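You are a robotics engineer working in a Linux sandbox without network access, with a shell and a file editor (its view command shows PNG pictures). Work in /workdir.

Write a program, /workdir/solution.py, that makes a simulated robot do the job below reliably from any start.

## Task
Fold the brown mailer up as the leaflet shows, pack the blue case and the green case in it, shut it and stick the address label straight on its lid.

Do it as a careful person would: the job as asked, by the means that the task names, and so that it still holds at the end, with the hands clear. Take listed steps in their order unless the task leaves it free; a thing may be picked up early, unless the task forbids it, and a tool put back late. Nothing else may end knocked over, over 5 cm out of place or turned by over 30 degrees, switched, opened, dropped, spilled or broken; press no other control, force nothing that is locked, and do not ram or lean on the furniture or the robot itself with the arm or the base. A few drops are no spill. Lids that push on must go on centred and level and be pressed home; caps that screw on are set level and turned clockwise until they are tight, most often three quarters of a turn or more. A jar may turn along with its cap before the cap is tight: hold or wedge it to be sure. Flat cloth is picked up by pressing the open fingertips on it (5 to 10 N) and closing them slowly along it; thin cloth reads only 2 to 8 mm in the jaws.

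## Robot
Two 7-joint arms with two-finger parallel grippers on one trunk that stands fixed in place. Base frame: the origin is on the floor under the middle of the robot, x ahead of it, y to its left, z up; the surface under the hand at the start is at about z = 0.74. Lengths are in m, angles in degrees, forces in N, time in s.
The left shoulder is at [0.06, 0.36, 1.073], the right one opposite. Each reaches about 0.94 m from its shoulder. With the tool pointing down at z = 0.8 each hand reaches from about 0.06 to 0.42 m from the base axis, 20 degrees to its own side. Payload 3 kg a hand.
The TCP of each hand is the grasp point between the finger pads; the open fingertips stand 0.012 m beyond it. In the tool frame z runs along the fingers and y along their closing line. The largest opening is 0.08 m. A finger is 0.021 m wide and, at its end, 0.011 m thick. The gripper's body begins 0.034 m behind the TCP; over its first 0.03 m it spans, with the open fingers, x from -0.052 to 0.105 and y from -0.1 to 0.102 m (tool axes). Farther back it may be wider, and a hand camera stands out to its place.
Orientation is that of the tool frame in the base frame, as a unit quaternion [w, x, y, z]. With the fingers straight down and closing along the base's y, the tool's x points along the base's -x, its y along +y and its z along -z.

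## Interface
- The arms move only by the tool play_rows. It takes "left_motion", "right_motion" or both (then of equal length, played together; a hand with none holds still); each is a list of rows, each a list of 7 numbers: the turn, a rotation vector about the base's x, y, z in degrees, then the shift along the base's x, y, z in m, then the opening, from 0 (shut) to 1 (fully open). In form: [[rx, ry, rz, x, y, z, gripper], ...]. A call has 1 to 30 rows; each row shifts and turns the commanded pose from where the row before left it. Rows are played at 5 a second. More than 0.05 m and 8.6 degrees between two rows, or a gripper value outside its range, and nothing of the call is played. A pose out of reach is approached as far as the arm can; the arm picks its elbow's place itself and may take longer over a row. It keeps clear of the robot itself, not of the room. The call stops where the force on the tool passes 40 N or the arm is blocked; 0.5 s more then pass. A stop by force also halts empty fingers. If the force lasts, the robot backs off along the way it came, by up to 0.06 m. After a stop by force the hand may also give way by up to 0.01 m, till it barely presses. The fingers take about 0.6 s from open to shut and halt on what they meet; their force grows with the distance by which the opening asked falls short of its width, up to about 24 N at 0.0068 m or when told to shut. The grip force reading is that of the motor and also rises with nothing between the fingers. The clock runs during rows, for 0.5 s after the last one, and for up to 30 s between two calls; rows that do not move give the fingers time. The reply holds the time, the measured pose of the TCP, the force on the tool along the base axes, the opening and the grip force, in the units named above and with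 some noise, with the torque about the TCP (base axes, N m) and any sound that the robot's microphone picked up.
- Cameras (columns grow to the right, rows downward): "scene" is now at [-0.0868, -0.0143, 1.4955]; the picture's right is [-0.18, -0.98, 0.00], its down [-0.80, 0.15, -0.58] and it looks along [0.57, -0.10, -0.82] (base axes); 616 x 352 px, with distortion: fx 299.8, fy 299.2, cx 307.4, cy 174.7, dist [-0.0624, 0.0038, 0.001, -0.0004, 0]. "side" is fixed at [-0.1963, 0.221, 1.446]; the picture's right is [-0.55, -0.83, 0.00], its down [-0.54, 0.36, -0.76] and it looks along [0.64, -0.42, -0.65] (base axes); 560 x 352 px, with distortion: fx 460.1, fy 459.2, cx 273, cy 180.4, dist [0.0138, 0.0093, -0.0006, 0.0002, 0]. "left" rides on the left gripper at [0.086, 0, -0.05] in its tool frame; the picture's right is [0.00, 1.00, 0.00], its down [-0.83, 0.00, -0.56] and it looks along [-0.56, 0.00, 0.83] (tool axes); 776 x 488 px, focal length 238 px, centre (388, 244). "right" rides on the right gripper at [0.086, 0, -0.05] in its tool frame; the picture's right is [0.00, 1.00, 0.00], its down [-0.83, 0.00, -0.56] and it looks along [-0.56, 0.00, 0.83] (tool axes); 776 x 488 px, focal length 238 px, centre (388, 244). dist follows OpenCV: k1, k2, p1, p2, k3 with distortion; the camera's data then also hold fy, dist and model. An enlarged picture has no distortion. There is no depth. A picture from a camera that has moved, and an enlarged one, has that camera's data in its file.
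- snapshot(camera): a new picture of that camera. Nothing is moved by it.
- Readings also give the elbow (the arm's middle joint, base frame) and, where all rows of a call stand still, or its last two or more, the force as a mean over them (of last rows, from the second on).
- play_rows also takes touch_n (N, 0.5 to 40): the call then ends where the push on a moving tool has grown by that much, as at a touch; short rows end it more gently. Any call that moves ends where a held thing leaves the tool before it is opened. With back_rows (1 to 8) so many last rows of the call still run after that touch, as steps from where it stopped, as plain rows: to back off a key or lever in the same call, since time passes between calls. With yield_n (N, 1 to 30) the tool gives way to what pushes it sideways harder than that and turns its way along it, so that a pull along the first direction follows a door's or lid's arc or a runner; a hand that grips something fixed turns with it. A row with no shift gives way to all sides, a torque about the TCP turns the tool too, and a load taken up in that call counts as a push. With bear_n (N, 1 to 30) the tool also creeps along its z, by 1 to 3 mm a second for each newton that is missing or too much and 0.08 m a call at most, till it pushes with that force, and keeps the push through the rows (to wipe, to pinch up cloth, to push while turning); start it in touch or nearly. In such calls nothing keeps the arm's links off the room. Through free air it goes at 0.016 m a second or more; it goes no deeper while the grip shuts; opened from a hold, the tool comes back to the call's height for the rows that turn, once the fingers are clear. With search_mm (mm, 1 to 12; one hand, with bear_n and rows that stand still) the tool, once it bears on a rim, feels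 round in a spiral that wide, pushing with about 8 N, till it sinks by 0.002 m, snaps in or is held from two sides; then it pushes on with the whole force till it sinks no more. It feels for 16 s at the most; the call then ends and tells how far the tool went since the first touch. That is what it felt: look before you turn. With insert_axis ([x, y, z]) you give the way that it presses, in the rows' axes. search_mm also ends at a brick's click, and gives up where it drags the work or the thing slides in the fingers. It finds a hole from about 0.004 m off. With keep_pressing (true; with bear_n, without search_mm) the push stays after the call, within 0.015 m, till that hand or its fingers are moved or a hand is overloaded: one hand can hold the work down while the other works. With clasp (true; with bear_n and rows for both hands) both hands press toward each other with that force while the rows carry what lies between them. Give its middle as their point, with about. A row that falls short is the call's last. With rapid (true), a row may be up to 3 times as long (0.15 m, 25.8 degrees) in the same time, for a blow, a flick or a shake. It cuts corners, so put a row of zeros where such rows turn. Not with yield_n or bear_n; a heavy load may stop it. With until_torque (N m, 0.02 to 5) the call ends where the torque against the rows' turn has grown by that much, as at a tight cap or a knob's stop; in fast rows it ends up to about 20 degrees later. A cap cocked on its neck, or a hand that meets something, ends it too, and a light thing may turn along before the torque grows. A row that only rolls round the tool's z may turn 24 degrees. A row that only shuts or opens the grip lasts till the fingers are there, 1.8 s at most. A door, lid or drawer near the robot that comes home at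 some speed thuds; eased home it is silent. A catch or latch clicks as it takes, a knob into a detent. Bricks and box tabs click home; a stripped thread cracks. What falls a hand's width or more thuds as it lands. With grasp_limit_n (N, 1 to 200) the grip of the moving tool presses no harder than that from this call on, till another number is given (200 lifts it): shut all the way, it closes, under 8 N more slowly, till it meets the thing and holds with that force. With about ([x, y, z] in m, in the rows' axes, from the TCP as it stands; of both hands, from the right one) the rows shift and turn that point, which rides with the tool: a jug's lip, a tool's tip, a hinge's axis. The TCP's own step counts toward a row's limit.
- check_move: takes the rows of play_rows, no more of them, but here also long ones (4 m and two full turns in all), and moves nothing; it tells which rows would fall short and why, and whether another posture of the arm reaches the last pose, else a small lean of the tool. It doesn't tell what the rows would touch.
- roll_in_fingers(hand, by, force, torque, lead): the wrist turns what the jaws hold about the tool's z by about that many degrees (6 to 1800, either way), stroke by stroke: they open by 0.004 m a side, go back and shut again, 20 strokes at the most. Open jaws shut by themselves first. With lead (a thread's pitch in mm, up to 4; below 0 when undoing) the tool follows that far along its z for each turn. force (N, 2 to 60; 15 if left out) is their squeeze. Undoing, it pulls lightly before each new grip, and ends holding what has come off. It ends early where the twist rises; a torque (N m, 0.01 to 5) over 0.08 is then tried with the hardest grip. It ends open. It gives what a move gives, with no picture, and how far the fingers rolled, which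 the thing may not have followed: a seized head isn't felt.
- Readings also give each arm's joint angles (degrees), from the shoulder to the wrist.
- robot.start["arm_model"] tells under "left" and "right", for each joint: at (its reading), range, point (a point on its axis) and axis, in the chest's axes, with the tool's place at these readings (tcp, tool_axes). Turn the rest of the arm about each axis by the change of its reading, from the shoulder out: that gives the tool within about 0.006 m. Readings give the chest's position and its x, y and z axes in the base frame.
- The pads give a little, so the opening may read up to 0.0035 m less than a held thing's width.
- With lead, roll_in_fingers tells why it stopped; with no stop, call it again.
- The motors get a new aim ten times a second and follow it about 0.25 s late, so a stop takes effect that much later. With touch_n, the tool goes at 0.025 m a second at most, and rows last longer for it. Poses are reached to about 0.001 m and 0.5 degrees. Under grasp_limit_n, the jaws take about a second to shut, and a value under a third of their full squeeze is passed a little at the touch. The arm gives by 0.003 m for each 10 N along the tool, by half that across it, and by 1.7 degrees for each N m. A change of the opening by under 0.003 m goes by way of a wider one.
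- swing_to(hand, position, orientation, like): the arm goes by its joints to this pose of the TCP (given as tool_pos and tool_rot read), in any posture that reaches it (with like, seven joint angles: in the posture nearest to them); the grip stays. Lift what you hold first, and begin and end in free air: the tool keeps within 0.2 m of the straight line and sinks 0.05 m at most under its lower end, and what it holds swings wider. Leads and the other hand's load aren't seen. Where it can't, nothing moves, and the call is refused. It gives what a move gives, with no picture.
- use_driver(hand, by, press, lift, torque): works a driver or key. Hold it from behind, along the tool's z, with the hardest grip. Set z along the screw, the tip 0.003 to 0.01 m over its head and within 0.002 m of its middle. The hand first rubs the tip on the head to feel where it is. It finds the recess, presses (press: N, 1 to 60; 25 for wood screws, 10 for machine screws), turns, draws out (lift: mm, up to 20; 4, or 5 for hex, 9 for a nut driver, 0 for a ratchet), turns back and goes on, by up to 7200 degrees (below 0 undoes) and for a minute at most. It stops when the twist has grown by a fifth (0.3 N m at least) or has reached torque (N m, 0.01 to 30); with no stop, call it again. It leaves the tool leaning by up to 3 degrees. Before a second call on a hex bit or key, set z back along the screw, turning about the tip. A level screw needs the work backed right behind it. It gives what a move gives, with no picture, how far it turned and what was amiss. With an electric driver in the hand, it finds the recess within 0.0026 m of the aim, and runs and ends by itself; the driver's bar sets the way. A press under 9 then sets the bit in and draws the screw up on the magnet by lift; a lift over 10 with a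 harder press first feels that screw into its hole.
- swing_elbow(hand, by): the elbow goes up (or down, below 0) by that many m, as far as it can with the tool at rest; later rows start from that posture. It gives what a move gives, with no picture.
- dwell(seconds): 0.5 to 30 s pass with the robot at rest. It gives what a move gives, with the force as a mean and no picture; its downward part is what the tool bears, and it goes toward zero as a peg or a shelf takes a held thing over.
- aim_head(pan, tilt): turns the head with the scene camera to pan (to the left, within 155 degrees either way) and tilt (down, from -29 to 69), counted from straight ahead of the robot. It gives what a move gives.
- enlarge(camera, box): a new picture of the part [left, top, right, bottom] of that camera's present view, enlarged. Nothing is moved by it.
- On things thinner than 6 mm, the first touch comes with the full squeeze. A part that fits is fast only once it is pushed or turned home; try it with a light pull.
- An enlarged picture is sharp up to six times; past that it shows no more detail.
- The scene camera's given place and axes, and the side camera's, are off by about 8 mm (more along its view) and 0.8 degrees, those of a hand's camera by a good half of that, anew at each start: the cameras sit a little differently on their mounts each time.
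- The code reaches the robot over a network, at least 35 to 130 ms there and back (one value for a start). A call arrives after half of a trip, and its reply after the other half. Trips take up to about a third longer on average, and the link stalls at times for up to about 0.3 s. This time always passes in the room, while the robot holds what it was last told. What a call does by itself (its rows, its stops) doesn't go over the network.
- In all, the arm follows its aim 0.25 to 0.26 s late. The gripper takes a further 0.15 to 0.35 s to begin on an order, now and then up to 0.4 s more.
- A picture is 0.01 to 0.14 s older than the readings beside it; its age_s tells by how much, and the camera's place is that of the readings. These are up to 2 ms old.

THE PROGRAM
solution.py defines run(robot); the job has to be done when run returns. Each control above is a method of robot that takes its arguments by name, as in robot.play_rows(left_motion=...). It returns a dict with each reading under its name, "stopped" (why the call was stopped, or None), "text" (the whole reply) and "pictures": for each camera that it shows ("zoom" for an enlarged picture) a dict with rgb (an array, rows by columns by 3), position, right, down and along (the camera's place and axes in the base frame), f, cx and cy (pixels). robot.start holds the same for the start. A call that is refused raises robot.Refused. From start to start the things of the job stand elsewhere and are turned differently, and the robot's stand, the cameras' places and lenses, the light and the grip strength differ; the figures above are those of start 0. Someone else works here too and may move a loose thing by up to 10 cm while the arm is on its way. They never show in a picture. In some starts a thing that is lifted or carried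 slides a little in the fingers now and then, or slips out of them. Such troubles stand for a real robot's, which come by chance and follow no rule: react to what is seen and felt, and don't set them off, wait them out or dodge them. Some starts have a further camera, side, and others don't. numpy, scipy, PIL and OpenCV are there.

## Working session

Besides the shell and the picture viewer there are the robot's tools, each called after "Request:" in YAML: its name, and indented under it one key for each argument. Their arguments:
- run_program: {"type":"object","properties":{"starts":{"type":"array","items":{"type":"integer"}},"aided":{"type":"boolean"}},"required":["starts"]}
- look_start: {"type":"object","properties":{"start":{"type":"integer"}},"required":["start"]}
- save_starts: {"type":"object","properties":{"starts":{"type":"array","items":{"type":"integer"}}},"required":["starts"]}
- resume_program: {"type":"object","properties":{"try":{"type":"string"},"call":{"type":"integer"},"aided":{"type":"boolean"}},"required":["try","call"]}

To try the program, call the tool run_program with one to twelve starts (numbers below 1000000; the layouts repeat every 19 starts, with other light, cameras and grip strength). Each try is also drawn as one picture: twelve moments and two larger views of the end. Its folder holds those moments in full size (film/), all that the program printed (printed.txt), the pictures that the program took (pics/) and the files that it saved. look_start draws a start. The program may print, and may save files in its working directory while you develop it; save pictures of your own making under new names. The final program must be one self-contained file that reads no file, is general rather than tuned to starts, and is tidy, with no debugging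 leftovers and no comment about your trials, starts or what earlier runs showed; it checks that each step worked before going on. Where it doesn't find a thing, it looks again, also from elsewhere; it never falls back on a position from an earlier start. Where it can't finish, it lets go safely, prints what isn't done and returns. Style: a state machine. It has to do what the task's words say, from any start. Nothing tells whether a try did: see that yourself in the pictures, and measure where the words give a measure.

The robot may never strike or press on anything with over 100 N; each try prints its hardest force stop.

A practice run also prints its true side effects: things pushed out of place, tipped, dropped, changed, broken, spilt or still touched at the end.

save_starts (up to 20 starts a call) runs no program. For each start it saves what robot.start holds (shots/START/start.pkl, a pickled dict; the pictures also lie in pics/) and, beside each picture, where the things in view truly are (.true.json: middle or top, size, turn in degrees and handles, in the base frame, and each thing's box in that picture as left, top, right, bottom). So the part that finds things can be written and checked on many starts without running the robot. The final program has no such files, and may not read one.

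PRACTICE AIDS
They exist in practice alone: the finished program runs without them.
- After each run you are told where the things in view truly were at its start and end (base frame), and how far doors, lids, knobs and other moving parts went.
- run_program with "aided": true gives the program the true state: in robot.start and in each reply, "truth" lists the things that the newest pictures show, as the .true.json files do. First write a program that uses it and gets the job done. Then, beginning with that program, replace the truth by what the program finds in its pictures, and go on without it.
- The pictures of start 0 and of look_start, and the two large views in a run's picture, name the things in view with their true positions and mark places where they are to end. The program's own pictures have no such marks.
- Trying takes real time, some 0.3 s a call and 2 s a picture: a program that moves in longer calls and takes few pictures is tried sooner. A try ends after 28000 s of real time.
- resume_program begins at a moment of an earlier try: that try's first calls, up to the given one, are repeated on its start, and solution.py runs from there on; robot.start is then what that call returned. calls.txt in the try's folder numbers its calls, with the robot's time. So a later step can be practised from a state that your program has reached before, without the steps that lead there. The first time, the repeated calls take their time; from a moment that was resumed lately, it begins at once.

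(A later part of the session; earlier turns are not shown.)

```bash
cd /workdir/dev && cat fold.py
```

```text
# ---------------------------------------------------------------- the moves of one hand

CRUISE = 240.0  # height of the fingertips on the way
BITE = 22.0     # how far the fingers reach past a flap's edge
ROOF_X = 15.0   # where the fingers take the lid
TIPPED = 28.0   # bend of the lid when the fingers take it
NUDGED = 104.0  # how far the lid is pushed to set the back wall upright
DRAGGED = 0.8   # the share of the fingers' way that a dragged blank follows
# the legs of a flap's way up: the slope of the push on its edge, and the flap's angle row by row
GENTLE = ((0, (0.5, 1.2, 2.2, 3.5, 5, 7, 9, 11, 13, 16, 19, 22, 25, 28)), (30, range(31, 47, 3)), (50, range(49, 65, 3)))
BRISK = ((10, (0.7, 2, 4, 7, 11, 16, 22, 29, 36, 43)), (45, (48, 53, 58, 64)))
COAXING = (0.5, 1.2, 2.2, 3.5, 5, 7, 9, 11, 9, 7, 5, 4, 3.3, 3.3)
ROLLING = ((65, 60), (50, 62), (38, 72), (27, 86), (17, 100), (9, 112), (4, 112))  # slopes of the label and of the fingers
SWEEP = ((34, 12), (34, 2), (30, -8), (24, -14), (18, -18), (12, -20), (6, -20), (0, -19), (-5, -17), (-11, -15))  # of a finger round an ear


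class Worker:
    """The moves are written for the right hand at the mailer's right end, and mirrored for the left hand."""

    def __init__(self, hands, eyes, hand):
        self.hands, self.eyes, self.hand = hands, eyes, hand
        self.side = 1 if hand == "right" else -1
        self.holding = None

    @property
    def site(self):
        return self.eyes.site.facing(self.side)

    @property
    def aim(self):
        return self.hands.aim[self.hand]

    @property
    def width(self):
        return self.hands.width(self.hand)

    def grip(self, *place):
        return self.site.grip(*place)

    def move(self, *path, **options):
        self.hands.move(self.hand, *path, **options)

    def bear(self, newtons, rest=3, toward=DOWN, **options):
        self.move(self.aim, rest=rest, bear_n=newtons, insert_axis=toward.tolist(), **options)

    def look(self):
        self.eyes.check_mailer()

    def foresee(self, goals, mishaps=()):
        """Tells the eyes which creases are about to be bent; of a pair, the one at this hand's end is meant."""
        self.eyes.foresee({name if name in self.eyes.angles else f"{self.hand} {name}": goal for name, goal in goals.items()}, mishaps)

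    def side_angles(self):
        """The angle of this end's outer wall, and the bend from there to the inner wall."""
        outer, top, inner = (self.eyes.angles[f"{self.hand} {part}"] for part in SIDE_PARTS)
        return outer, top + inner

    @staticmethod
    def overhead(pose):
        return pose.raised(max(0.0, CRUISE + TIP - (pose.p[2] - TABLE) / MM))

    def rise(self, width):
        """Goes up to the cruising height; if the other arm is in the way, it first makes way to its own side."""
        def up():
            return [self.overhead(self.aim), self.overhead(self.aim).opened(width)]

        if self.hands.play({self.hand: up()}):
            self.move(self.aim.shifted(vec(0, -0.08 * self.side, 0)))
            self.move(*up())

    def fly_over(self, pose, *later):
        """Goes to the cruising height over a pose, in a posture that suits the later poses too."""
        self.rise(pose.width)
        self.hands.swing(self.hand, self.overhead(pose), pose, *later, self.overhead((pose, *later)[-1]))

    def travel(self, pose, *later):
        self.fly_over(pose, *later)
        self.move(pose)

    def is_near(self, pose):
        return np.linalg.norm(turn_between(self.aim.R, pose.R)) < 8 and np.linalg.norm(self.aim.p - pose.p) < 0.2

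    def approach(self, pose, *later):
        """Goes straight to a pose if the hand is already turned for it, else by way of the cruising height."""
        if not self.is_near(pose):
            self.fly_over(pose, *later)
        self.move(pose)

    def rest(self, ahead=0.43, aside=0.34):
        """Waits beside the work, with the camera looking at it."""
        self.let_go()
        pose = Site(vec(ahead, -aside * self.side, TABLE), -90, self.side).grip((0, 0, 270), DOWN, vec(1, -1, 0), FULL_OPENING)
        if np.linalg.norm(self.aim.p - pose.p) > 0.01 or np.linalg.norm(turn_between(self.aim.R, pose.R)) > 3:
            self.fly_over(pose)

    def draw_off(self):
        """Loosens the fingers and takes them out of whatever they were doing."""
        self.hands.take_over(self.hand)
        self.holding = None
        loose = self.aim.opened(min(FULL_OPENING, self.width + 8))
        for pose in (loose, loose.backed(50), loose.backed(50).raised(30)):
            self.hands.play({self.hand: [pose]}, step=12, rest=1, grasp_limit_n=200)

    def land(self, pose):
        """Comes down to just over a pose and feels for the surface."""
        self.move(pose.raised(3), step=4, rest=2)
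        self.bear(4, rest=5)

    # ---- holding

    HOLDS = {"base": ((70, 50, CARD + 4.4), leaning(OUTWARD, 30), OUTWARD, 76),
             "flap": ((143, 0, CARD + 4.4), leaning(OUTWARD, 30), OUTWARD, 68),
             "wall": ((68, -6, RIM_Z + 7), leaning(OUTWARD, 70) * cos(9) + BACK * sin(9), leaning(OUTWARD, 160), 46),
             "wall's front": ((68, -23, RIM_Z + 7), leaning(OUTWARD, 70) * cos(9) + BACK * sin(9), leaning(OUTWARD, 160), 20),
             "wall's edge": ((78, 0, RIM_Z + 8.6), leaning(OUTWARD, 80), UP, 52)}

    def hold(self, part):
        """Pins the mailer down with the fingertips, unless they already do."""
        if self.holding == part and self.hands.force(self.hand)[2] > 12:
            return
        place, again = self.HOLDS[part], self.holding == part
        self.let_go()
        if not again:
            self.fly_over(self.grip(*place))
            self.look()
            self.move(self.overhead(self.off(part, self.grip(*place))))
        self.move(self.off(part, self.grip(*place)))
        self.look()
        self.move(self.grip(*place).raised(16))
        self.holding = part
        self.land(self.grip(*place))
        self.bear(12, rest=2)
        self.bear(24, rest=4, keep_pressing=True)

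    @staticmethod
    def off(part, pose):
        """Where the hand comes down to a hold, or goes up from it, clear of the lid's wing."""
        return pose.raised(18).backed(20 if part == "wall's edge" else 40)

    def let_go(self):
        part, self.holding = self.holding, None
        if part:
            self.move(self.aim.raised(18), self.off(part, self.aim))

    def draw(self, goal):
        """Presses both fingertips on the flat side flap and draws the mailer to that site."""
        def tips(site, z=CARD):
            return site.facing(self.side).grip((168, 0, z), DOWN, OUTWARD, 54)

        self.travel(tips(self.site, 90), tips(self.site), tips(goal))
        self.look()
        self.move(tips(self.site, 20), step=25)
        self.land(tips(self.site))
        self.bear(9)
        start, end, pressed = tips(self.site), tips(goal), self.aim
        self.hands.play({self.hand: [Pose(pressed.p + (end.p - start.p) / DRAGGED, end.R, end.width)]}, step=3, swing=1, bear_n=9)
        self.eyes.foresee_move(pressed.p, (self.aim.p - pressed.p) * DRAGGED, turn_between(pressed.R, self.aim.R)[2] * DRAGGED)
        self.move(self.aim.raised(90))
        self.look()

    # ---- front and back walls

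    def seat_pad(self, beside, inward, newtons):
        """Feels for the table beside a flap, then for the flap's edge, and presses one pad against it."""
        self.land(beside)
        support = self.hands.force(self.hand)[2]
        self.move(self.aim.raised(GIVE * support + 0.5) if support > 2 else beside.raised(-2), rest=1)
        for _ in range(4):
            before = self.hands.measured(self.hand).p
            self.bear(3.5, rest=6, toward=inward)
            if (self.hands.measured(self.hand).p - before) @ inward < 1.2 * MM:
                break
        for seating in (9, 2.5) if support > 2 else ():
            self.bear(seating, rest=4)
        self.bear(newtons, rest=4, toward=inward)
        return self.aim

    def raise_flap(self, flap, newtons, lift=GENTLE, coax=False):
        """Stands a flat flap up with one pad pressed against its edge, so that it stays half raised.

        A flap that was pressed flat gives the pad little hold. Coaxed up a little and let down gently, it stays just off the table.
        """
        length = flap.length

        def beside():
            return self.grip(flap.at(length + 7, 1), leaning(flap.outward, 4), OUTWARD if flap.outward[1] else FRONT, 60, flap.outward, 30)

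        def arc(angle, beyond=0.0):
            radius = length + beyond
            return start.raised(radius * sin(angle)).shifted(inward * (length - radius * cos(angle)) * MM)

        self.approach(beside().raised(45), beside(), beside().raised(length).shifted(self.site.vector(-flap.outward) * length * MM))
        self.look()
        self.move(beside().raised(17))
        self.foresee(flap.raised)
        inward = self.site.vector(-flap.outward)
        if coax:
            start = self.seat_pad(beside(), inward, 5)
            self.move(*map(arc, COAXING), bear_n=5, insert_axis=inward.tolist())
            self.move(self.aim.shifted(-inward * 4 * MM), step=1.5)
        start = self.seat_pad(beside(), inward, newtons)
        for slope, angles in lift:
            push = inward * cos(slope) - UP * sin(slope)
            self.move(*map(arc, angles), bear_n=newtons, insert_axis=push.tolist())
            crept = self.aim.p - arc(angles[-1]).p
            if crept @ push > 10 * MM:
                return self.move(self.aim.raised(25).shifted(-inward * 15 * MM))
            start = start.shifted(crept)
        self.move(arc(74, -1), arc(84, -1), step=6)
        self.move(arc(70, 5), arc(55, 14), arc(55, 14).raised(15), step=20)

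    def pinch_tuck(self, *later):
        """Stands the half-raised tuck up with one pad and pinches it."""
        def pad(out, up, width=60):
            return self.grip((8, TUCK_Y + out, up + HINGE_Z), leaning(OUTWARD, 10), OUTWARD, width, BACK, width / 2)

        self.travel(pad(TUCK + 6, 70), pad(TUCK + 6, 4), *later)
        self.look()
        self.foresee({"tuck flap": 40})
        self.move(pad(TUCK + 6, 20))
        self.move(pad(TUCK + 6, 4), pad(TUCK - 2, 4), step=5)
        self.move(*[pad(TUCK * cos(a) - 1, TUCK * sin(a) - low) for a, low in ((26, 14), (34, 14), (42, 14), (50, 15), (60, 18))], step=5)
        self.move(*[pad(out, TUCK - BITE, width) for out, width in ((17, 52), (13, 44), (9, 36), (6, 28), (4, 20), (3, 12), (1, 2))], step=6)
        self.pinch("tuck flap")

    def pinch(self, name):
        self.move(self.aim.opened(0), rest=1)
        if not 0.5 < self.width < 5:
            raise Trouble(f"the {name} is not between the fingers")

    def draw_back_wall(self):
        """Draws lid and back wall over the base by the tuck, so that the wall stays standing."""
        def drawn(angle, radius=WALL + LID + 1):
            lean, reach = np.interp(angle, [70, 155], [0, 10]), TUCK - BITE - HINGE_Z
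            return self.grip((8, WALL_Y + radius * cos(angle) - reach * sin(lean), HINGE_Z + radius * sin(angle) + reach * cos(lean)),
                             turn(OUTWARD, lean) @ leaning(OUTWARD, 10), OUTWARD, 0)

        self.pinch_tuck(drawn(80), drawn(150), drawn(84))
        self.foresee({"back wall": 68, "lid": 8, "tuck flap": 0})
        self.move(*[drawn(a) for a in range(10, 151, 10)], step=20, rest=1)
        self.move(*[drawn(a, WALL + LID) for a in (135, 120, 100, 84)], step=30)
        self.move(self.aim.opened(40), rest=1)
        self.move(self.aim.raised(45))

    def outside(self, end, out, up, x=32):
        """The fingers' sides that far outside the crease of the back wall (`end` is 1) or of the front wall (-1)."""
        lean = np.interp(out, [-12, 2], [8, 22]) if end > 0 else 8
        return self.grip((x, end * (WALL_Y + 9 + out), up), leaning(BACK * end, lean), BACK * end, 10)

    def on_wall(self, end, angle, radius=42, x=32):
        return self.outside(end, radius * cos(angle) + HINGE_Z * sin(angle), HINGE_Z + radius * sin(angle) - HINGE_Z * cos(angle), x)

    def crease_wall(self, end):
        """Pushes the front or back wall far over the base, so that it springs back nearly upright."""
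        away = self.outside(end, *((90, 45) if end > 0 else (62, 50)))
        self.travel(away, self.on_wall(end, 149, 52), away)
        self.look()
        ears = {f"{hand} {'back' if end > 0 else 'front'} ear": -14 for hand in HANDS}
        self.foresee(ears | ({"back wall": 82, "lid": 5, "left lid wing": 0, "right lid wing": 0} if end > 0 else {"front wall": 83}))
        way = ((40, 38),) if end > 0 else ((62, 22), (58, 10), (50, 13), (44, 21), (36, 28), (26, 35))
        self.move(*[self.outside(end, *at) for at in way + ((14, 42),)], step=10)
        self.move(*[self.on_wall(end, *at) for at in ((90, 47), (105, 50), (120, 52), (135, 53), (143, 53), (149, 53))], step=8, rest=2)
        self.bear(15)
        self.bear(30, rest=8)
        self.move(*[self.on_wall(end, a, 52) for a in (140, 120, 100, 80)], self.outside(end, 30, 50), away, step=20)

    def nudge_back_wall(self):
        """Pushes the lid, and the back wall with it, a little past upright; the wall then stays as upright as its crease allows."""
        def tips(slope, out=0):
            return self.grip((32, WALL_Y + 10 + (WALL + LID) * cos(slope) + out, (WALL + LID) * sin(slope)), leaning(BACK, 10), BACK, 10)

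        def behind():
            slope = min(self.eyes.slopes())
            return tips(slope, TUCK * cos(slope - 12) + 12)

        self.travel(behind().raised(80), behind(), tips(NUDGED))
        self.look()
        away, slope = behind(), min(self.eyes.slopes())
        self.foresee({"back wall": 85})
        self.move(away.raised(80), away, step=25)
        self.move(*map(tips, np.linspace(slope, NUDGED, 5)), step=10, rest=1)
        self.move(tips(90), tips(80), tips(74), step=10)
        self.move(tips(70).raised(80), step=25)

    def square_front_wall(self):
        """Pushes the front wall upright with the shut fingers."""
        def pad(out):
            return self.grip((10, -WALL_Y - HINGE_Z - out, 42), leaning(FRONT, 15), OUTWARD, 0, BACK, FINGER)

        self.travel(pad(32).raised(30), pad(0))
        self.look()
        self.move(pad(32), pad(42 * cos(self.eyes.angles["front wall"]) + 2), step=10)
        self.foresee({"front wall": 86})
        self.move(pad(-3), step=2, rest=2)
        self.move(pad(32), pad(32).raised(30), step=15)

    # ---- ears and side walls

    def at_ear(self, end, x, y, width, inner=False):
        """The jaws, or the `inner` finger, that far outside an ear's crease. `end` is 1 at the back, -1 at the front.

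        Far in, the hand lies low to pass the lid's wing; far out, it is steeper to keep the wrist over the things on the bench.
        """
        along, z = leaning(OUTWARD, np.interp(x, [-11, 26], [67.5, 60])), np.interp(x, [-11, 26], [35, 27])
        return self.grip((EAR_X + x, end * (WALL_Y + 6 + y), z), along, UP, width, FRONT * end, inner * (width + FINGER) / 2)
< truncated lines 308-379 >
...alm in (10, 18, 26):
                if self.hands.play({self.hand: [self.aim]}, rest=5, bear_n=palm, insert_axis=DOWN.tolist()) or palm > 15 and clicked():
                    break
            self.hands.play({self.hand: [self.aim.opened(15)]}, rest=2, grasp_limit_n=200)
            self.move(jaws(80, 23, 15))
            if clicked():
                break
        self.move(jaws(76, 23, 36), rest=1)
        self.move(jaws(66, 30, 60), jaws(62, 55, 70), jaws(62, 80, 70), step=10)
        return clicked()

    # ---- cases

    def take_case(self, last_seen, find, offset, *later):
        """Grips a case that far from its middle and lifts it. `find` looks for it and gives its site."""
        def jaws(case, z, width=72):
            return case.grip((offset, 0, z), DOWN, OUTWARD, width)

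        self.fly_over(jaws(last_seen, 0), *later)
        self.move(self.overhead(jaws(find(), 0)))
        self.move(jaws(find(), 110))
        case = find()
        self.move(jaws(case, 110), jaws(case, 30))
        self.move(jaws(case, 3), step=10)
        self.move(jaws(case, 3, 0), rest=2)
        self.carry(self.aim.raised(28), step=10)

    def carry(self, *path, step=25):
        self.move(*path, step=step, patience=0)
        if not 46 < self.width < 56:
            raise Trouble("the case is not between the fingers")

    def park_case(self, place, offset):
        def jaws(z, width=0):
            return place.grip((offset, 0, z), DOWN, OUTWARD, width)

        self.carry(jaws(31), jaws(16))
        self.move(jaws(4), step=4, patience=0)
        self.move(jaws(4, 72), rest=1)
        self.move(jaws(110, 72))

    def pack_case(self):
        """Lowers the held case between the walls; the hand's body nudges the lid back."""
        def jaws(y, z, width=0, x=0):
            return self.grip((x, y, z), leaning(FRONT, 10), OUTWARD, width)

        self.carry(self.aim.raised(55), jaws(-60, 86, x=170), jaws(-60, 86))
        with suppress(Lost):
            self.look()
        self.foresee({"lid": -14})
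        self.carry(jaws(-55, 84), jaws(3, 80), jaws(3, 70), step=8)
        self.move(jaws(3, 52), step=4, patience=0)
        self.move(jaws(3, 52, 57), rest=2)
        self.move(jaws(3, 76, 57), jaws(-55, 84, 57), jaws(-55, 130, 57), step=15)

    # ---- lid

    def fold_wing(self):
        """Sweeps a wing of the lid round with one finger, then squeezes it flat on the lid."""
        along = leaning(OUTWARD, 67)

        def finger(x, y):
            return self.grip((WING_X + x, y, 104), along, UP, 56, FRONT, (56 + FINGER) / 2)

        def jaws(x, y, width):
            return self.grip((WING_X + x, y, 104), along, UP, width)

        def start():
            back, lid = self.eyes.slopes()
            return finger(35, WALL_Y + WALL * cos(back) + 50 * cos(lid) + 24)

        self.approach(start().backed(45))
        self.look()
        self.move(start())
        self.foresee({"lid wing": 98, "lid": 0})
        self.move(*[finger(*at) for at in ((35, 50), (35, 30), (34, 12), (30, 0))], step=9)
        self.move(*[finger(*at) for at in ((20, -4), (8, -2), (-8, 4), (-19, 14), (-26, 22))], step=7)
        self.move(*[jaws(-26, y, width) for y, width in ((50, 42), (47, 28), (45, 14), (45, 0))], rest=3)
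        self.move(*[jaws(*at) for at in ((-26, 42, 26), (-22, 38, 48), (-10, 32, 70), (10, 32, 76))], step=6)
        self.move(self.aim.backed(65))

    def crease_tuck(self):
        """Pinches the tuck of the open lid and bends it forward about its crease."""
        def jaws(slope, lean, width=0):
            reach = TUCK - BITE
            return self.grip((36, WALL_Y + (WALL + LID) * cos(slope) - reach * sin(lean), HINGE_Z + (WALL + LID) * sin(slope) + reach * cos(lean)),
                             leaning(FRONT, lean), OUTWARD, width)

        def slope():
            back, lid = self.eyes.slopes()
            return (WALL * back + LID * lid) / (WALL + LID)

        self.travel(jaws(slope(), 0, 80).raised(50), jaws(56, 66), jaws(78, 38))
        self.look()
        self.move(jaws(slope(), 0, 80).raised(50), jaws(slope(), 0, 80), step=20)
        self.pinch("tuck flap")
        taut = dict(bear_n=3, insert_axis=self.site.vector((0, cos(62), sin(62))).tolist())
        way = [jaws(*stage) for stage in zip(np.linspace(slope(), 56, 10), np.linspace(0, 66, 10))]
        self.foresee({"tuck flap": 52, "lid": 5})
        self.move(*way, swing=4, **taut)
        self.move(jaws(64, 48), jaws(74, 40), jaws(78, 38))
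        self.move(jaws(78, 38, 36), rest=1)
        self.move(self.aim.backed(45))

    @staticmethod
    def on_lid(back, lid, out=LID, tuck=0, on_tuck=0):
        """A point on the outside of the lid or its tuck; `back` and `lid` are the slopes of back wall and lid."""
        def along(angle):
            return vec(0, cos(angle), sin(angle))

        return vec(ROOF_X, WALL_Y, HINGE_Z) + WALL * along(back) + out * along(lid) + on_tuck * along(lid + tuck) + HINGE_Z * along(lid + tuck - 90)

    def roof_points(self, back, lid, tuck):
        """Where one fingertip touches the tuck, clear of the front wall, and the other the lid."""
        return self.on_lid(back, lid, LID, tuck, min(30, self.on_lid(back, lid)[2] - RIM_Z - 7)), self.on_lid(back, lid, LID - 42)

    def astride(self, front, rear):
        return self.grip((front + rear) / 2, np.cross(rear - front, OUTWARD), OUTWARD, np.linalg.norm(rear - front))

    def reopen_lid(self):
        """Pushes a half-shut lid back by the tuck's edge, so that it can be shut anew."""
        def pad(lid, gap=0):
            edge = self.on_lid(self.eyes.slopes()[0], lid, LID, self.eyes.angles["tuck flap"], TUCK)
            return self.grip(edge + FRONT * gap + DOWN * 16, DOWN, OUTWARD, FULL_OPENING, FRONT, FULL_OPENING / 2)

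        self.travel(pad(self.eyes.slopes()[1], 14).raised(60), pad(64))
        self.look()
        slope = self.eyes.slopes()[1]
        self.foresee({"lid": 15})
        self.move(pad(slope, 14).raised(60), pad(slope, 14), *map(pad, np.linspace(slope, 64, 9)), step=12)
        self.move(pad(80, 5), pad(100, 10), pad(115, 14), pad(115, 14).raised(60), step=20)

    def tip_lid(self, bend):
        """Pushes the lid forward by its tuck and bends the tuck in, till both lie between the fingertips. Returns the slopes of wall and lid."""
        def roof(lid, tuck):
            return self.astride(*self.roof_points(back, lid, tuck))

        def pushing(lid, tuck, width=56):
            return self.grip(self.roof_points(back, lid, tuck)[0], leaning(BACK, 22), OUTWARD, width, FRONT, width / 2)

        back = 88
        self.travel(pushing(90, 45).raised(70), roof(115, 110), roof(155, bend), self.astride(vec(ROOF_X, -56, 76), vec(ROOF_X, 0, 61)))
        self.look()
        (back, lid), tuck = self.eyes.slopes(), self.eyes.angles["tuck flap"]
        tipped = max(lid + 3, back + TIPPED)
        self.move(pushing(lid - 8, tuck).raised(45), pushing(lid - 8, tuck).raised(8))
        self.foresee({"lid": tipped - back, "back wall": back, "tuck flap": 90})
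        early = ((lid - 2, tuck), (max(lid, tipped - 8), tuck + 8), (tipped - 2, tuck + 18))
        self.move(*[pushing(*stage) for stage in early], step=7)
        self.move(*[pushing(tipped, *stage) for stage in zip(np.linspace(tuck + 24, 100, 4), (56, 54, 52, 50))], step=5)
        self.move(roof(tipped, 105), roof(tipped + 3, bend), rest=2)
        return back, tipped + 3

    def tuck_in(self, bend):
        """Takes the lid down till the tuck, bent that far, is behind the front wall; the front finger then makes way for the other.

        The less the tuck is bent on its way, the harder it springs against the wall and the better it holds the lid.
        """
        def released(lid, front):
            return self.astride(vec(ROOF_X, *front), self.roof_points(back, lid, 90)[1])

        back, lid = self.tip_lid(bend)
        self.foresee({"lid": 180 - back}, {"tuck flap": -10})
        slopes = np.linspace(lid, 164, 18)
        way = [self.roof_points(back, *stage) for stage in zip(slopes, np.interp(slopes, [150, 164], [bend, 104]))]
        self.move(*[self.astride(*points) for points in way], step=5, swing=3)
        self.move(*[released(*stage) for stage in zip(np.linspace(164, 169, 6), np.linspace(way[-1][0][1:], (-54, 74), 6))], step=4, swing=3)
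        self.move(*[released(slope, (-54, 74)) for slope in (173, 177)], step=3, swing=3)
        self.bear(10, rest=8)
        self.move(self.aim.raised(15), step=4)
        self.move(self.aim.raised(60))

    def press_lid(self, x=ROOF_X):
        """Presses the lid home and draws it forward till the tuck bears on the front wall."""
        def tips(lid):
            return self.grip((x, *self.on_lid(self.eyes.slopes()[0], lid, LID - 26)[1:]), DOWN, OUTWARD, 0)

        self.travel(tips(self.eyes.slopes()[1]).raised(40), tips(180))
        self.look()
        self.foresee({"back wall": 90, "lid": 90, "tuck flap": 88})
        self.move(tips(180).raised(40), step=10)
        self.hands.play({self.hand: [tips(180).raised(3)]}, step=3, touch_n=12)
        self.bear(16, rest=10)
        backward = self.site.vector(BACK)
        for _ in range(6):
            self.move(self.aim.shifted(-backward * 2 * MM), rest=2, bear_n=16, insert_axis=DOWN.tolist())
            if self.hands.force(self.hand) @ backward > 6.5:
                break
        self.move(self.aim.raised(15), step=4)
        self.move(self.aim.raised(60))

    # ---- label

    @staticmethod
    def pad_at(site, y, z, beyond, pitch, skew, width):
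        """The pose in which the point `beyond` mm past the near fingertip lies at (0, y, z); `skew` swings the hand to the left."""
        across, down = vec(0, sin(pitch), cos(pitch)), vec(0, cos(pitch), -sin(pitch))
        return site.grip(vec(0, y, z) - beyond * down, turn(across, -skew) @ down, INWARD, width, -across, width / 2)

    def take_label(self, find):
        """Bends the label's free end up with one pad, pinches it and peels it off. Returns the hand's skew."""
        arm = self.hands.arms[self.hand]

        def lifted(label, skew, angle=0, width=60):
            return self.pad_at(label, -LABEL_THIRD * (0.5 + cos(angle)), FEEDER_Z + LABEL_THIRD * sin(angle), -15, 60, skew, width)

        def beside(label, skew):
            return lifted(label, skew).shifted(lifted(label, skew, 0, 44).p - lifted(label, skew).p)

        def way(skew):
            return [beside(label, skew).backed(30).raised(45), beside(label, skew), lifted(label, skew).raised(90)]

        label = find()
        skew = min((0, 10, 20, 30, 40), key=lambda skew: arm.effort(way(skew)) + arm.effort(self.label_way(skew)) + skew / 100)
        self.rise(60)
        self.hands.swing(self.hand, *way(skew))
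        self.move(beside(find(), skew).backed(30).raised(10))
        label = find()
        self.move(beside(label, skew).backed(25), beside(label, skew), step=8, rest=1)
        for angle, width in ((0, 44), (20, 30), (40, 16), (60, 0)):
            self.move(lifted(label, skew, angle, width), rest=1)
        self.move(*[self.aim.shifted(label.vector(by) * MM) for by in ((0, 4, 22), (0, 10, 60))], step=5)
        return skew

    def over_lid(self, skew, slope, pitch=60):
        """The pose in which the held label's far end is at its place on the lid, and the label rises from there at that slope."""
        return self.pad_at(self.eyes.label_place(), LABEL_THIRD * (1.5 - 2 * cos(slope)), RIM_Z + 2 * LABEL_THIRD * sin(slope), 7, pitch, skew, 0)

    def label_way(self, skew):
        first, last = (self.over_lid(skew, *ROLLING[end]) for end in (0, -1))
        return [first.raised(70), first, last, last.raised(170)]

    def lay_label(self, skew):
        """Rolls the label down on the lid from its far end, pins it with one finger and draws the other off the glue."""
        def open_to(width, staying, rest):
            """Opens the fingers while the far one (1) or the near one (-1) stays where it is."""
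            shift = -staying * across * (width - self.aim.width) / 2 * MM
            self.move(self.aim.shifted(shift).opened(width), rest=rest, bear_n=8, insert_axis=DOWN.tolist())

        self.move(self.aim.shifted(vec(0, 0.04, 0.03)))
        self.hands.swing(self.hand, *self.label_way(skew))
        with suppress(Lost):
            self.look()
        self.move(self.over_lid(skew, *ROLLING[0]).raised(20), step=15)
        self.look()
        self.move(*[self.over_lid(skew, *stage) for stage in ROLLING], step=4, swing=4)
        self.bear(3, rest=6)
        self.bear(8, rest=4)
        across = self.site.vector((0, sin(ROLLING[-1][1]), cos(ROLLING[-1][1])))
        for width in (3.5, 10):
            open_to(width, -1, 7)
        for width in (16, 22, 30, 38, 48, 60):
            open_to(width, 1, 2)
        self.move(self.aim.raised(40), step=5)

    def press_label(self, label):
        """Presses the label down all over with the shut fingertips."""
        for y in (0, -LABEL_THIRD, LABEL_THIRD):
            for x in (-12, 12):
                pose = label.grip((x, y, RIM_Z), DOWN, OUTWARD, 0)
                self.approach(pose.raised(25))
                self.land(pose)
                self.bear(10)
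                self.move(pose.raised(25))
        self.move(self.aim.raised(60))


def drag(hands, eyes, places, shift, by):
    """Presses shut fingertips on the blank at these places from its middle, and shifts and turns them about it."""
    middle = eyes.site.point(MIDDLE)
    poses = {worker.hand: Site(middle + place, 0).grip((0, 0, CARD), DOWN, vec(0, -worker.side, 0), 0) for worker, place in places.items()}
    if not all(worker.is_near(poses[worker.hand]) for worker in places):
        for worker in places:
            worker.rise(0)
        for worker in places:
            worker.fly_over(poses[worker.hand])
    hands.move_both({hand: [pose.raised(90)] for hand, pose in poses.items()})
    eyes.check_mailer()
    if np.linalg.norm(eyes.site.point(MIDDLE) - middle) > 20 * MM:
        return
    hands.move_both({hand: [pose.raised(16)] for hand, pose in poses.items()}, step=25)
    hands.move_both({hand: [pose.raised(3)] for hand, pose in poses.items()}, step=4, rest=2)
    hands.move_both({hand: [hands.aim[hand]] for hand in poses}, rest=5, bear_n=4)
    pressed = np.array([worker.aim.p for worker in places])
    hands.play({worker.hand: [worker.aim.shifted(shift * part + turn(UP, by * part) @ place - place) for part in np.linspace(0, 1, 9)]
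                for worker, place in places.items()}, step=3, bear_n=8)
    went = np.linalg.norm([worker.aim.p for worker in places] - pressed, axis=1).sum()
    part = DRAGGED * went / sum(np.linalg.norm(shift + turn(UP, by) @ place - place) for place in places.values())
    eyes.foresee_move(middle, shift * part, by * part)
    hands.move_both({hand: [hands.aim[hand].raised(90)] for hand in poses})
    eyes.check_mailer()
```

```bash
cd /workdir/dev && sed -n 300,385p fold.py
```

```text
    def at_ear(self, end, x, y, width, inner=False):
        """The jaws, or the `inner` finger, that far outside an ear's crease. `end` is 1 at the back, -1 at the front.

        Far in, the hand lies low to pass the lid's wing; far out, it is steeper to keep the wrist over the things on the bench.
        """
        along, z = leaning(OUTWARD, np.interp(x, [-11, 26], [67.5, 60])), np.interp(x, [-11, 26], [35, 27])
        return self.grip((EAR_X + x, end * (WALL_Y + 6 + y), z), along, UP, width, FRONT * end, inner * (width + FINGER) / 2)

    def fold_ear(self, end):
        """Sweeps an ear round with one finger, then squeezes it against its wall.

        The finger slides in toward the crease on its way, so that its friction keeps the wall from tipping over with the ear.
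        """
        jaws, finger = partial(self.at_ear, end), partial(self.at_ear, end, width=46, inner=True)
        name = "back ear" if end > 0 else "front ear"
        self.approach(jaws(33, -WALL_Y, 46).backed(25), finger(33, 32), jaws(-11, 0, 46))
        self.move(finger(33, 32).backed(25))
        self.look()
        self.foresee({name: 92})
        self.move(finger(33, 32))
        if self.hands.play({self.hand: [finger(*at) for at in SWEEP]}, step=7, touch_n=12):
            self.foresee({name: 40})
            raise Trouble(f"the {name} is jammed")
        self.move(*[jaws(-11, y, width) for y, width in ((6, 32), (1, 22), (-2, 14), (-3, 6.5))], rest=4)
        self.move(*[jaws(*at) for at in ((-11, -6, 26), (-10, -10, 42), (-4, -12, 52), (10, -12, 52))], step=6)
        self.move(jaws(26, -12, 52), jaws(26, -12, 52).backed(35), step=20)

    def roll_side(self):
        """Rolls a half-raised side flap over the ears with one finger and presses its tab home. Tells whether it clicked."""
        def finger(x, z, width, lean):
            """While it is high, the hand also leans forward to pass the lid's wing."""
            bow = turn(OUTWARD, np.interp(z, [23, 60], [0, 7]))
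            return self.grip((x, -10, z), bow @ leaning(OUTWARD, lean), bow @ FRONT, width, INWARD, width / 2 + FINGER)

        def behind(outer, bend, width, lean, off=0):
            """The inner finger behind the inner wall, 16 mm from its edge."""
            inner = outer + bend
            edge = vec(SIDE_X, HINGE_Z) + (HINGE_Z + off) * vec(sin(inner), -cos(inner))
            edge += sum(length * vec(cos(a), sin(a)) for length, a in ((WALL, outer), (6.7, outer + bend / 2), (59.5, inner)))
            return finger(*edge - 16 * vec(cos(inner), sin(inner)), width, lean)

        def cradle(part, width=42, off=0):
            """The fingers astride a flap that has sprung back from being rolled, that far on its way up."""
            outer, bend = self.side_angles()
            outer = np.interp(part, [0, 1], [np.clip(outer, 40, 84), 84])
            return behind(outer, np.interp(part, [0, 1], [min(bend, 182 - outer), 98]), width, np.interp(outer, [45, 85], [42, 25]), off)

        latched = {"outer wall": 90, "wall top": 95, "inner wall": 85}
        if sum(self.side_angles()) > 115:
            self.travel(cradle(0, 64, 15).raised(40), cradle(1), finger(44, 25, 32, 0))
            self.look()
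            self.move(cradle(0, 64, 15).raised(40), cradle(0, 64, 15), cradle(0, 52, 3), *map(cradle, np.linspace(0, 1, 6)), step=7)
            self.foresee(latched)
        else:
            self.travel(finger(208, 80, 0, 8), finger(208, 13, 0, 8), behind(65, 78, 74, 26), finger(44, 25, 32, 0))
            self.look()
            self.foresee(latched)
            self.move(finger(208, 25, 0, 8), step=25)
            self.move(*[finger(x, z, 0, lean) for x, z, lean in ((208, 13, 8), (199, 13, 11), (193, 19, 14), (186, 27, 16), (177, 34, 17), (166, 40, 17))], step=8)
            self.move(*[behind(*stage) for stage in ((6, 66, 0, 22), (18, 66, 0, 22), (30, 66, 0, 22), (40, 68, 20, 25), (52, 72, 50, 25), (65, 78, 74, 26))], step=12)
            self.move(*[behind(*stage) for stage in ((75, 82, 76, 27), (82, 86, 74, 28), (85, 89, 64, 28), (87, 92, 55, 27), (88, 95, 50, 25))], step=7)
        self.move(*[finger(*stage) for stage in ((33, 50, 46, 19), (34, 40, 42, 12), (38, 31, 38, 6), (44, 25, 32, 0))], step=5)
        return self.latch_side()

    def latch_side(self):
        """Squeezes the two side walls together while the palm presses on them."""
        def jaws(x, z, width):
            return self.grip((x, -10, z), DOWN, FRONT, width)

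        def clicked():
            return "click" in self.hands.heard[before:]

        before = len(self.hands.heard)
        self.move(*[jaws(x, 23, width) for x, width in ((72, 31), (75, 24), (78, 17), (79, 13))])
        for squeeze in (3, 6, 3):
            self.move(jaws(80, 23, 0), rest=1)
            self.move(self.aim, rest=4, grasp_limit_n=squeeze)
            self.hands.play({self.hand: [jaws(80, 18, 0)]}, step=2)
            for palm in (10, 18, 26):
                if self.hands.play({self.hand: [self.aim]}, rest=5, bear_n=palm, insert_axis=DOWN.tolist()) or palm > 15 and clicked():
                    break
            self.hands.play({self.hand: [self.aim.opened(15)]}, rest=2, grasp_limit_n=200)
            self.move(jaws(80, 23, 15))
            if clicked():
                break
```

```bash
cd /workdir/dev && cat job.py
```

```text
# ---------------------------------------------------------------- the job

class Bench:
    """Where there is room for each stage of the work, reckoned from the mat's front right corner (m).

    The leaflet stands behind the mat, a wall and the feeder to its right, and tall fixtures beside its front left corner.
    """

    def __init__(self, front, right, label):
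        near = max(0.36, np.clip(0.5, front + 0.04, front + 0.06))
        easy = max(near, 0.47)
        feeder = label.point((0, 50, 0))[1] + 0.06 * (abs(cos(label.yaw)) + abs(sin(label.yaw)))

        def place(x, from_right, yaw=-90):
            return Site(vec(x, right + from_right, TABLE), yaw)

        self.wall = right - 0.015
        self.turning = place(max(near, front + 0.085), np.interp(near, [0.36, 0.43], [0.53, 0.48]))
        self.walls = place(near, max(feeder - right + 0.23, np.interp(near, [0.36, 0.43, 0.5, 0.55], [0.55, 0.48, 0.48, 0.43])),
                           np.interp(near, [0.5, 0.55], [-90, -98]))
        nearer = max(0, near - front - 0.074)
        self.overhang = place(near - nearer, max(feeder + 0.23, self.walls.origin[1] - 1.8 * max(0, nearer - 0.02)) - right, self.walls.yaw)
        self.ends = {"right": place(easy, np.clip(feeder - right + 0.335, 0.48, 0.555)), "left": place(easy, 0.47)}
        self.slots = [place(easy + behind, 0.755, 90) for behind in (0.155, 0.235)]
        self.fixtures = np.array([place(front + behind, 0.879).origin for behind in np.linspace(0.06, 0.13, 4)])

    def room(self, pose):
        """The gap between an upright hand and the tall fixtures, in mm."""
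        outline = [(0, y, 0) for y in np.linspace(-0.09, 0.09, 7)] + [(x, 0, 0) for x in (-0.03, 0.03, 0.06, 0.09)]
        return np.linalg.norm((pose.p + outline @ pose.R.T)[:, None, :2] - self.fixtures[:, :2], axis=2).min() / MM - 33


class State(Enum):
    SURVEY = "finding the things"
    CLEAR = "clearing the cases off the work place"
    ARRANGE = "drawing the blank's front wall over the bench's edge"
    FRONT_FLAP = "raising the front wall"
    PLACE = "pushing the blank to its place"
    TUCK_FLAP = "raising the tuck flap"
    BACK_WALL = "standing the back wall up"
    FRONT_WALL = "standing the front wall up"
    RIGHT_FRONT_EAR = "folding the right front ear in"
    RIGHT_BACK_EAR = "folding the right back ear in"
    RIGHT_FLAP = "raising the right side"
    NUDGE = "setting the back wall upright"
    RIGHT_WALL = "rolling the right side in"
    TRIM = "keeping the back wall upright"
    LEFT_FRONT_EAR = "folding the left front ear in"
    LEFT_BACK_EAR = "folding the left back ear in"
    LEFT_FLAP = "raising the left side"
    LEFT_WALL = "rolling the left side in"
    PACK = "packing the cases"
    LEFT_WING = "folding the lid's left wing"
    RIGHT_WING = "folding the lid's right wing"
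    SQUARE = "setting the front wall upright"
    TUCK = "creasing the tuck"
    SHUT = "shutting the lid"
    HOME = "pressing the lid home"
    LABEL = "sticking the label on"
    PRESS = "pressing the label down"
    SEAT = "making sure that the lid stays shut"
    DONE = "done"


class Job:
    """Each state does one step and checks it. It returns the state to go to, or None for the next one."""

    ATTEMPTS = 6
    VIEWPOINTS = ((0.50, 0.26, 8, -4), (0.38, 0.40, -8, 4), (0.56, 0.34, 0, 0))  # of the hands (m) and the head (degrees)

    def __init__(self, robot):
        self.robot, self.hands = robot, Hands(robot)
        self.eyes = Eyes(robot, self.hands)
        left, right = self.left, self.right = [Worker(self.hands, self.eyes, hand) for hand in HANDS]
        self.troubles = Trouble, robot.Refused
        self.viewpoints = cycle(self.VIEWPOINTS)
        self.bench = self.label = None
        self.packed = []
        self.attempt = 0
        self.steps = {
            State.SURVEY: self.survey, State.CLEAR: self.clear, State.ARRANGE: lambda: self.arrange(self.bench.overhang, 9),
            State.FRONT_FLAP: self.raise_front, State.PLACE: lambda: self.arrange(self.bench.walls, 25), State.TUCK_FLAP: self.raise_tuck,
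            State.BACK_WALL: self.stand_back_wall, State.FRONT_WALL: self.stand_front_wall,
            State.RIGHT_FRONT_EAR: partial(self.fold_ear, right, -1), State.RIGHT_BACK_EAR: partial(self.fold_ear, right, 1),
            State.RIGHT_FLAP: partial(self.raise_side, right), State.NUDGE: self.nudge,
            State.RIGHT_WALL: partial(self.roll_side, right), State.TRIM: self.trim,
            State.LEFT_FRONT_EAR: partial(self.fold_ear, left, -1), State.LEFT_BACK_EAR: partial(self.fold_ear, left, 1),
            State.LEFT_FLAP: partial(self.raise_side, left), State.LEFT_WALL: partial(self.roll_side, left),
            State.PACK: self.pack, State.LEFT_WING: partial(self.fold_wing, left), State.RIGHT_WING: partial(self.fold_wing, right),
            State.SQUARE: self.square, State.TUCK: self.crease_tuck, State.SHUT: self.shut, State.HOME: self.press_home,
            State.LABEL: self.stick_label, State.PRESS: self.press_label, State.SEAT: self.seat_lid}

    def run(self, state=State.SURVEY):
        order, entered = list(State), []
        while state is not State.DONE and entered.count(state) < self.ATTEMPTS:
            entered.append(state)
            self.attempt = entered.count(state)
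            try:
                state = self.steps[state]() or order[order.index(state) + 1]
                self.eyes.settle()
            except self.troubles as trouble:
                print(f"Trouble {state.value}: {trouble}")
                with suppress(*self.troubles):
                    self.recover(trouble)
        self.withdraw()
        left_over = [step.value for step in order[order.index(state):-1]]
        print("Not done: " + "; ".join(left_over) if left_over else "The mailer is folded, packed, shut and labelled.")

    def recover(self, trouble):
        for worker in (self.left, self.right):
            if not worker.holding:
                worker.draw_off()
        if isinstance(trouble, Lost):
            self.look_elsewhere()

    def look_elsewhere(self):
        ahead, aside, *head = next(self.viewpoints)
        self.left.rest(ahead, aside)
        self.right.rest(ahead, aside)
        self.eyes.turn_head(*head)
        if self.bench:
            self.eyes.recover_mailer()

    def withdraw(self):
        for worker in (self.left, self.right):
            try:
                worker.rest()
            except self.troubles:
                with suppress(*self.troubles):
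                    worker.draw_off()

    def expect(self, name, least):
        self.eyes.check_mailer()
        if self.eyes.angles[name] < least:
            raise Trouble(f"the {name} stands at only {self.eyes.angles[name]:.0f} degrees")

    def by_attempt(self, *choices):
        return choices[(self.attempt - 1) % len(choices)]

    def steady(self, worker, part=None):
        """Has the other hand hold the mailer for this one: by that part, or else the left hand by its flap and the right by its wall."""
        holder, usual = (self.left, "flap") if worker is self.right else (self.right, "wall")
        worker.let_go()
        if holder.holding == "base":
            worker.rest()
        holder.hold(part or usual)

    # ---- making room

    def survey(self):
        if self.attempt == 1:
            self.left.rest()
            self.right.rest()
        self.eyes.survey()
        self.bench = Bench(*self.eyes.mat * MM, self.eyes.label)
        self.hands.arms["right"].wall = self.bench.wall

    def take_case(self, colour, offsets, goal):
        """Takes the case in a grip that leaves the hand room and lets it go on to the goal. Returns the grip's offset."""
        with suppress(Lost):
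            self.eyes.find_case(colour)
        case, arm = self.eyes.cases[colour], self.hands.arms["left"]

        def way(heading, offset):
            pose, later = (site.grip((offset, 0, z), DOWN, OUTWARD, 0) for site, z in ((Site(case.origin, heading), 3), (goal, 50)))
            return [self.left.overhead(pose), pose, later, self.left.overhead(later)]

        def find():
            seen = self.eyes.find_case(colour)
            return Site(seen.origin, heading + wrap(seen.yaw - heading, 180))

        grips = [(heading, offset) for heading in (case.yaw, case.yaw + 180) for offset in offsets]
        for heading, offset in sorted(grips, key=lambda grip: abs(grip[1]) / 20 - min(self.bench.room(way(*grip)[1]), 20) - 2 * sin(grip[0])):
            if arm.postures(way(heading, offset)):
                self.left.take_case(Site(case.origin, heading), find, offset, way(heading, offset)[2])
                return offset
        raise Trouble(f"the {colour} case is out of reach")

    def clear(self):
        def distance(colour, slot):
            return np.linalg.norm(self.eyes.cases[colour].origin - slot.origin)

        def waiting():
            return [colour for colour in CASES if min(distance(colour, slot) for slot in self.bench.slots) > 12 * MM]

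        def room(move):
            colour, slot = move
            other = self.eyes.cases[CASES[colour == CASES[0]]]
            return min(np.linalg.norm(other.point((x, 0, 0)) - slot.point((y, 0, 0))) for x in (-23, 23) for y in (-23, 0, 23))

        for _ in CASES:
            if waiting():
                colour, slot = max(((colour, slot) for colour in waiting() for slot in self.bench.slots), key=room)
                self.left.park_case(slot, self.take_case(colour, (0, -36, 36), slot))
                self.eyes.cases[colour] = slot
                self.eyes.find_case(colour)
        if waiting():
            raise Trouble("a case is not where it was put")

    def arrange(self, goal, within):
        """Drags and turns the blank to that site, within so many mm."""
        self.eyes.check_mailer()
        for _ in range(10):
            by = wrap(goal.yaw - self.eyes.site.yaw)
            shift = (self.bench.turning if abs(by) > 35 else goal).point(MIDDLE) - self.eyes.site.point(MIDDLE)
            if abs(shift[0]) < within * MM and abs(shift[1]) < max(12, within) * MM and abs(by) < 3 + within / 9:
                return
            for worker in (self.left, self.right):
                if worker.holding or worker is self.left and np.linalg.norm(shift) > 60 * MM:
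                    worker.rest()
            if np.linalg.norm(shift) > 60 * MM:
                ahead = np.clip(0.45 - self.eyes.site.point(MIDDLE)[0] - shift[0] / 2, 0, 0.07)
                drag(self.hands, self.eyes, {self.right: vec(ahead, 0, 0) - unit(shift) * 30 * MM}, shift / DRAGGED, 0)
            else:
                most = self.by_attempt(70, 45, 30)
                by = np.clip(by / DRAGGED, -most, most)
                apart = turn(UP, -by / 2 - 10) @ vec(0, 0.105, 0)
                drag(self.hands, self.eyes, {self.right: -apart, self.left: apart}, shift / DRAGGED, by)
        raise Trouble("the blank does not come to its place")

    def make_room(self, worker):
        """Draws the mailer by its left flap to where this hand has room at its end."""
        goal = self.bench.ends[worker.hand]
        for _ in range(3):
            shift = goal.origin - self.eyes.site.origin
            if abs(shift[0]) < 20 * MM and -20 * MM < shift[1] * worker.side < 8 * MM and abs(wrap(goal.yaw - self.eyes.site.yaw)) < 7:
                return
            self.left.let_go()
            self.right.rest()
            self.left.draw(goal)

    # ---- folding

    def lifter(self):
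        """The hand that has room to raise the front wall and the tuck; the other one pins the base down."""
        lifter, holder = (self.left, self.right) if self.bench.walls.origin[0] < 0.4 else (self.right, self.left)
        if holder.holding != "base":
            lifter.rest()
        holder.hold("base")
        return lifter

    def raise_front(self):
        lifter = self.lifter()
        if np.linalg.norm(self.eyes.site.origin - self.bench.overhang.origin) > 25 * MM:
            return State.ARRANGE
        lifter.raise_flap(FRONT_WALL, self.by_attempt(7, 9, 5.5, 12))
        self.expect("front wall", 22)

    def raise_tuck(self):
        """At first the lid rises with the tuck; each lift weakens the tuck's crease, till it takes the whole bend."""
        for newtons in self.by_attempt((5, 6.5, 6.5), (4, 8, 5)):
            self.lifter().raise_flap(TUCK_FLAP, newtons)
            self.eyes.check_mailer()
            if self.eyes.angles["tuck flap"] > 22:
                return
        raise Trouble("the tuck flap did not stay up")

    def stand_back_wall(self):
        self.steady(self.right)
        if self.eyes.angles["back wall"] < 50:
            if self.eyes.angles["tuck flap"] < 16:
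                return State.TUCK_FLAP
            self.right.draw_back_wall()
            self.expect("back wall", 50)
        self.right.crease_wall(1)
        self.expect("back wall", 72)

    def stand_front_wall(self):
        self.make_room(self.right)
        self.steady(self.right)
        self.right.crease_wall(-1)
        self.expect("front wall", 72)

    def fold_ear(self, worker, end):
        if end < 0:
            self.make_room(worker)
        self.steady(worker)
        worker.fold_ear(end)
        self.expect(f"{worker.hand} {'back' if end > 0 else 'front'} ear", 70)

    def raise_side(self, worker):
        self.steady(worker)
        for again in (False, True):
            worker.raise_flap(SIDE_FLAP, *self.by_attempt((4, GENTLE), (5, GENTLE), (4, BRISK)), coax=again or worker is self.left)
            self.eyes.check_mailer()
            if sum(worker.side_angles()) > 24:
                return
        raise Trouble("the side flap did not stay up")

    def nudge(self):
        """The first side catches both walls by their ears, so these have to be nearly upright then."""
        self.steady(self.right)
        self.right.nudge_back_wall()
        self.expect("back wall", 76 if self.attempt < 3 else 60)

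    def roll_side(self, worker):
        self.steady(worker)
        clicked = worker.roll_side()
        self.eyes.check_mailer()
        if not clicked and sum(worker.side_angles()) < 255:
            raise Trouble("the tab did not click home")

    def trim(self):
        if self.eyes.angles["back wall"] < 80:
            self.nudge()

    # ---- packing, shutting, labelling

    def pack(self):
        def in_box():
            return self.eyes.share_in_box(colour) > 0.65

        for colour in CASES[len(self.packed):]:
            self.steady(self.left)
            if self.attempt == 1 or not in_box():
                self.take_case(colour, (0,), self.left.site)
                self.left.pack_case()
                if not in_box():
                    raise Trouble(f"the {colour} case is not in the box")
            self.packed.append(colour)

    def fold_wing(self, worker):
        self.steady(worker, "wall's front" if worker is self.right else "wall")
        worker.fold_wing()
        self.expect(f"{worker.hand} lid wing", 86 if self.attempt < 3 else 75)

    def square(self):
        """Only an upright front wall holds the tuck."""
        if self.eyes.angles["front wall"] < 82:
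            self.steady(self.right, "wall's edge")
            self.right.square_front_wall()
            self.expect("front wall", 80 if self.attempt < 3 else 0)

    def crease_tuck(self):
        self.steady(self.right, "wall's edge")
        self.right.crease_tuck()
        self.expect("tuck flap", 35)

    def shut(self):
        self.steady(self.right, "wall's edge")
        if self.eyes.slopes()[1] < 150:
            if self.eyes.slopes()[1] > 118:
                self.right.reopen_lid()
            self.right.tuck_in(self.by_attempt(110, 117, 123))
            self.expect("lid", 150 - self.eyes.slopes()[0])

    def press_home(self):
        self.steady(self.right, "wall's edge")
        self.right.press_lid()
        self.eyes.check_mailer()
        if self.eyes.slopes()[1] < 150:
            return State.SHUT
        if self.eyes.slopes()[1] < 168:
            raise Trouble("the lid does not go home")

    def stick_label(self):
        self.left.rest()
        if self.attempt > 1:
            self.right.rest()
            with suppress(Lost):
                self.label, _ = self.eyes.find_stuck_label()
        if not self.label:
            self.right.lay_label(self.right.take_label(self.eyes.find_label))
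            self.right.rest()
            self.label, _ = self.eyes.find_stuck_label()

    def press_label(self):
        self.right.press_label(self.label)

    def seat_lid(self):
        """Working on the lid loosens the tuck. The label's height shows whether the lid is down."""
        self.right.press_lid(-22)
        self.right.rest()
        self.eyes.check_mailer()
        if self.eyes.slopes()[1] < 150:
            return State.SHUT
        _, rise = self.eyes.find_stuck_label()
        if rise > 2:
            raise Trouble(f"the lid stands {rise:.0f} mm too high")


def run(robot):
    Job(robot).run()
```

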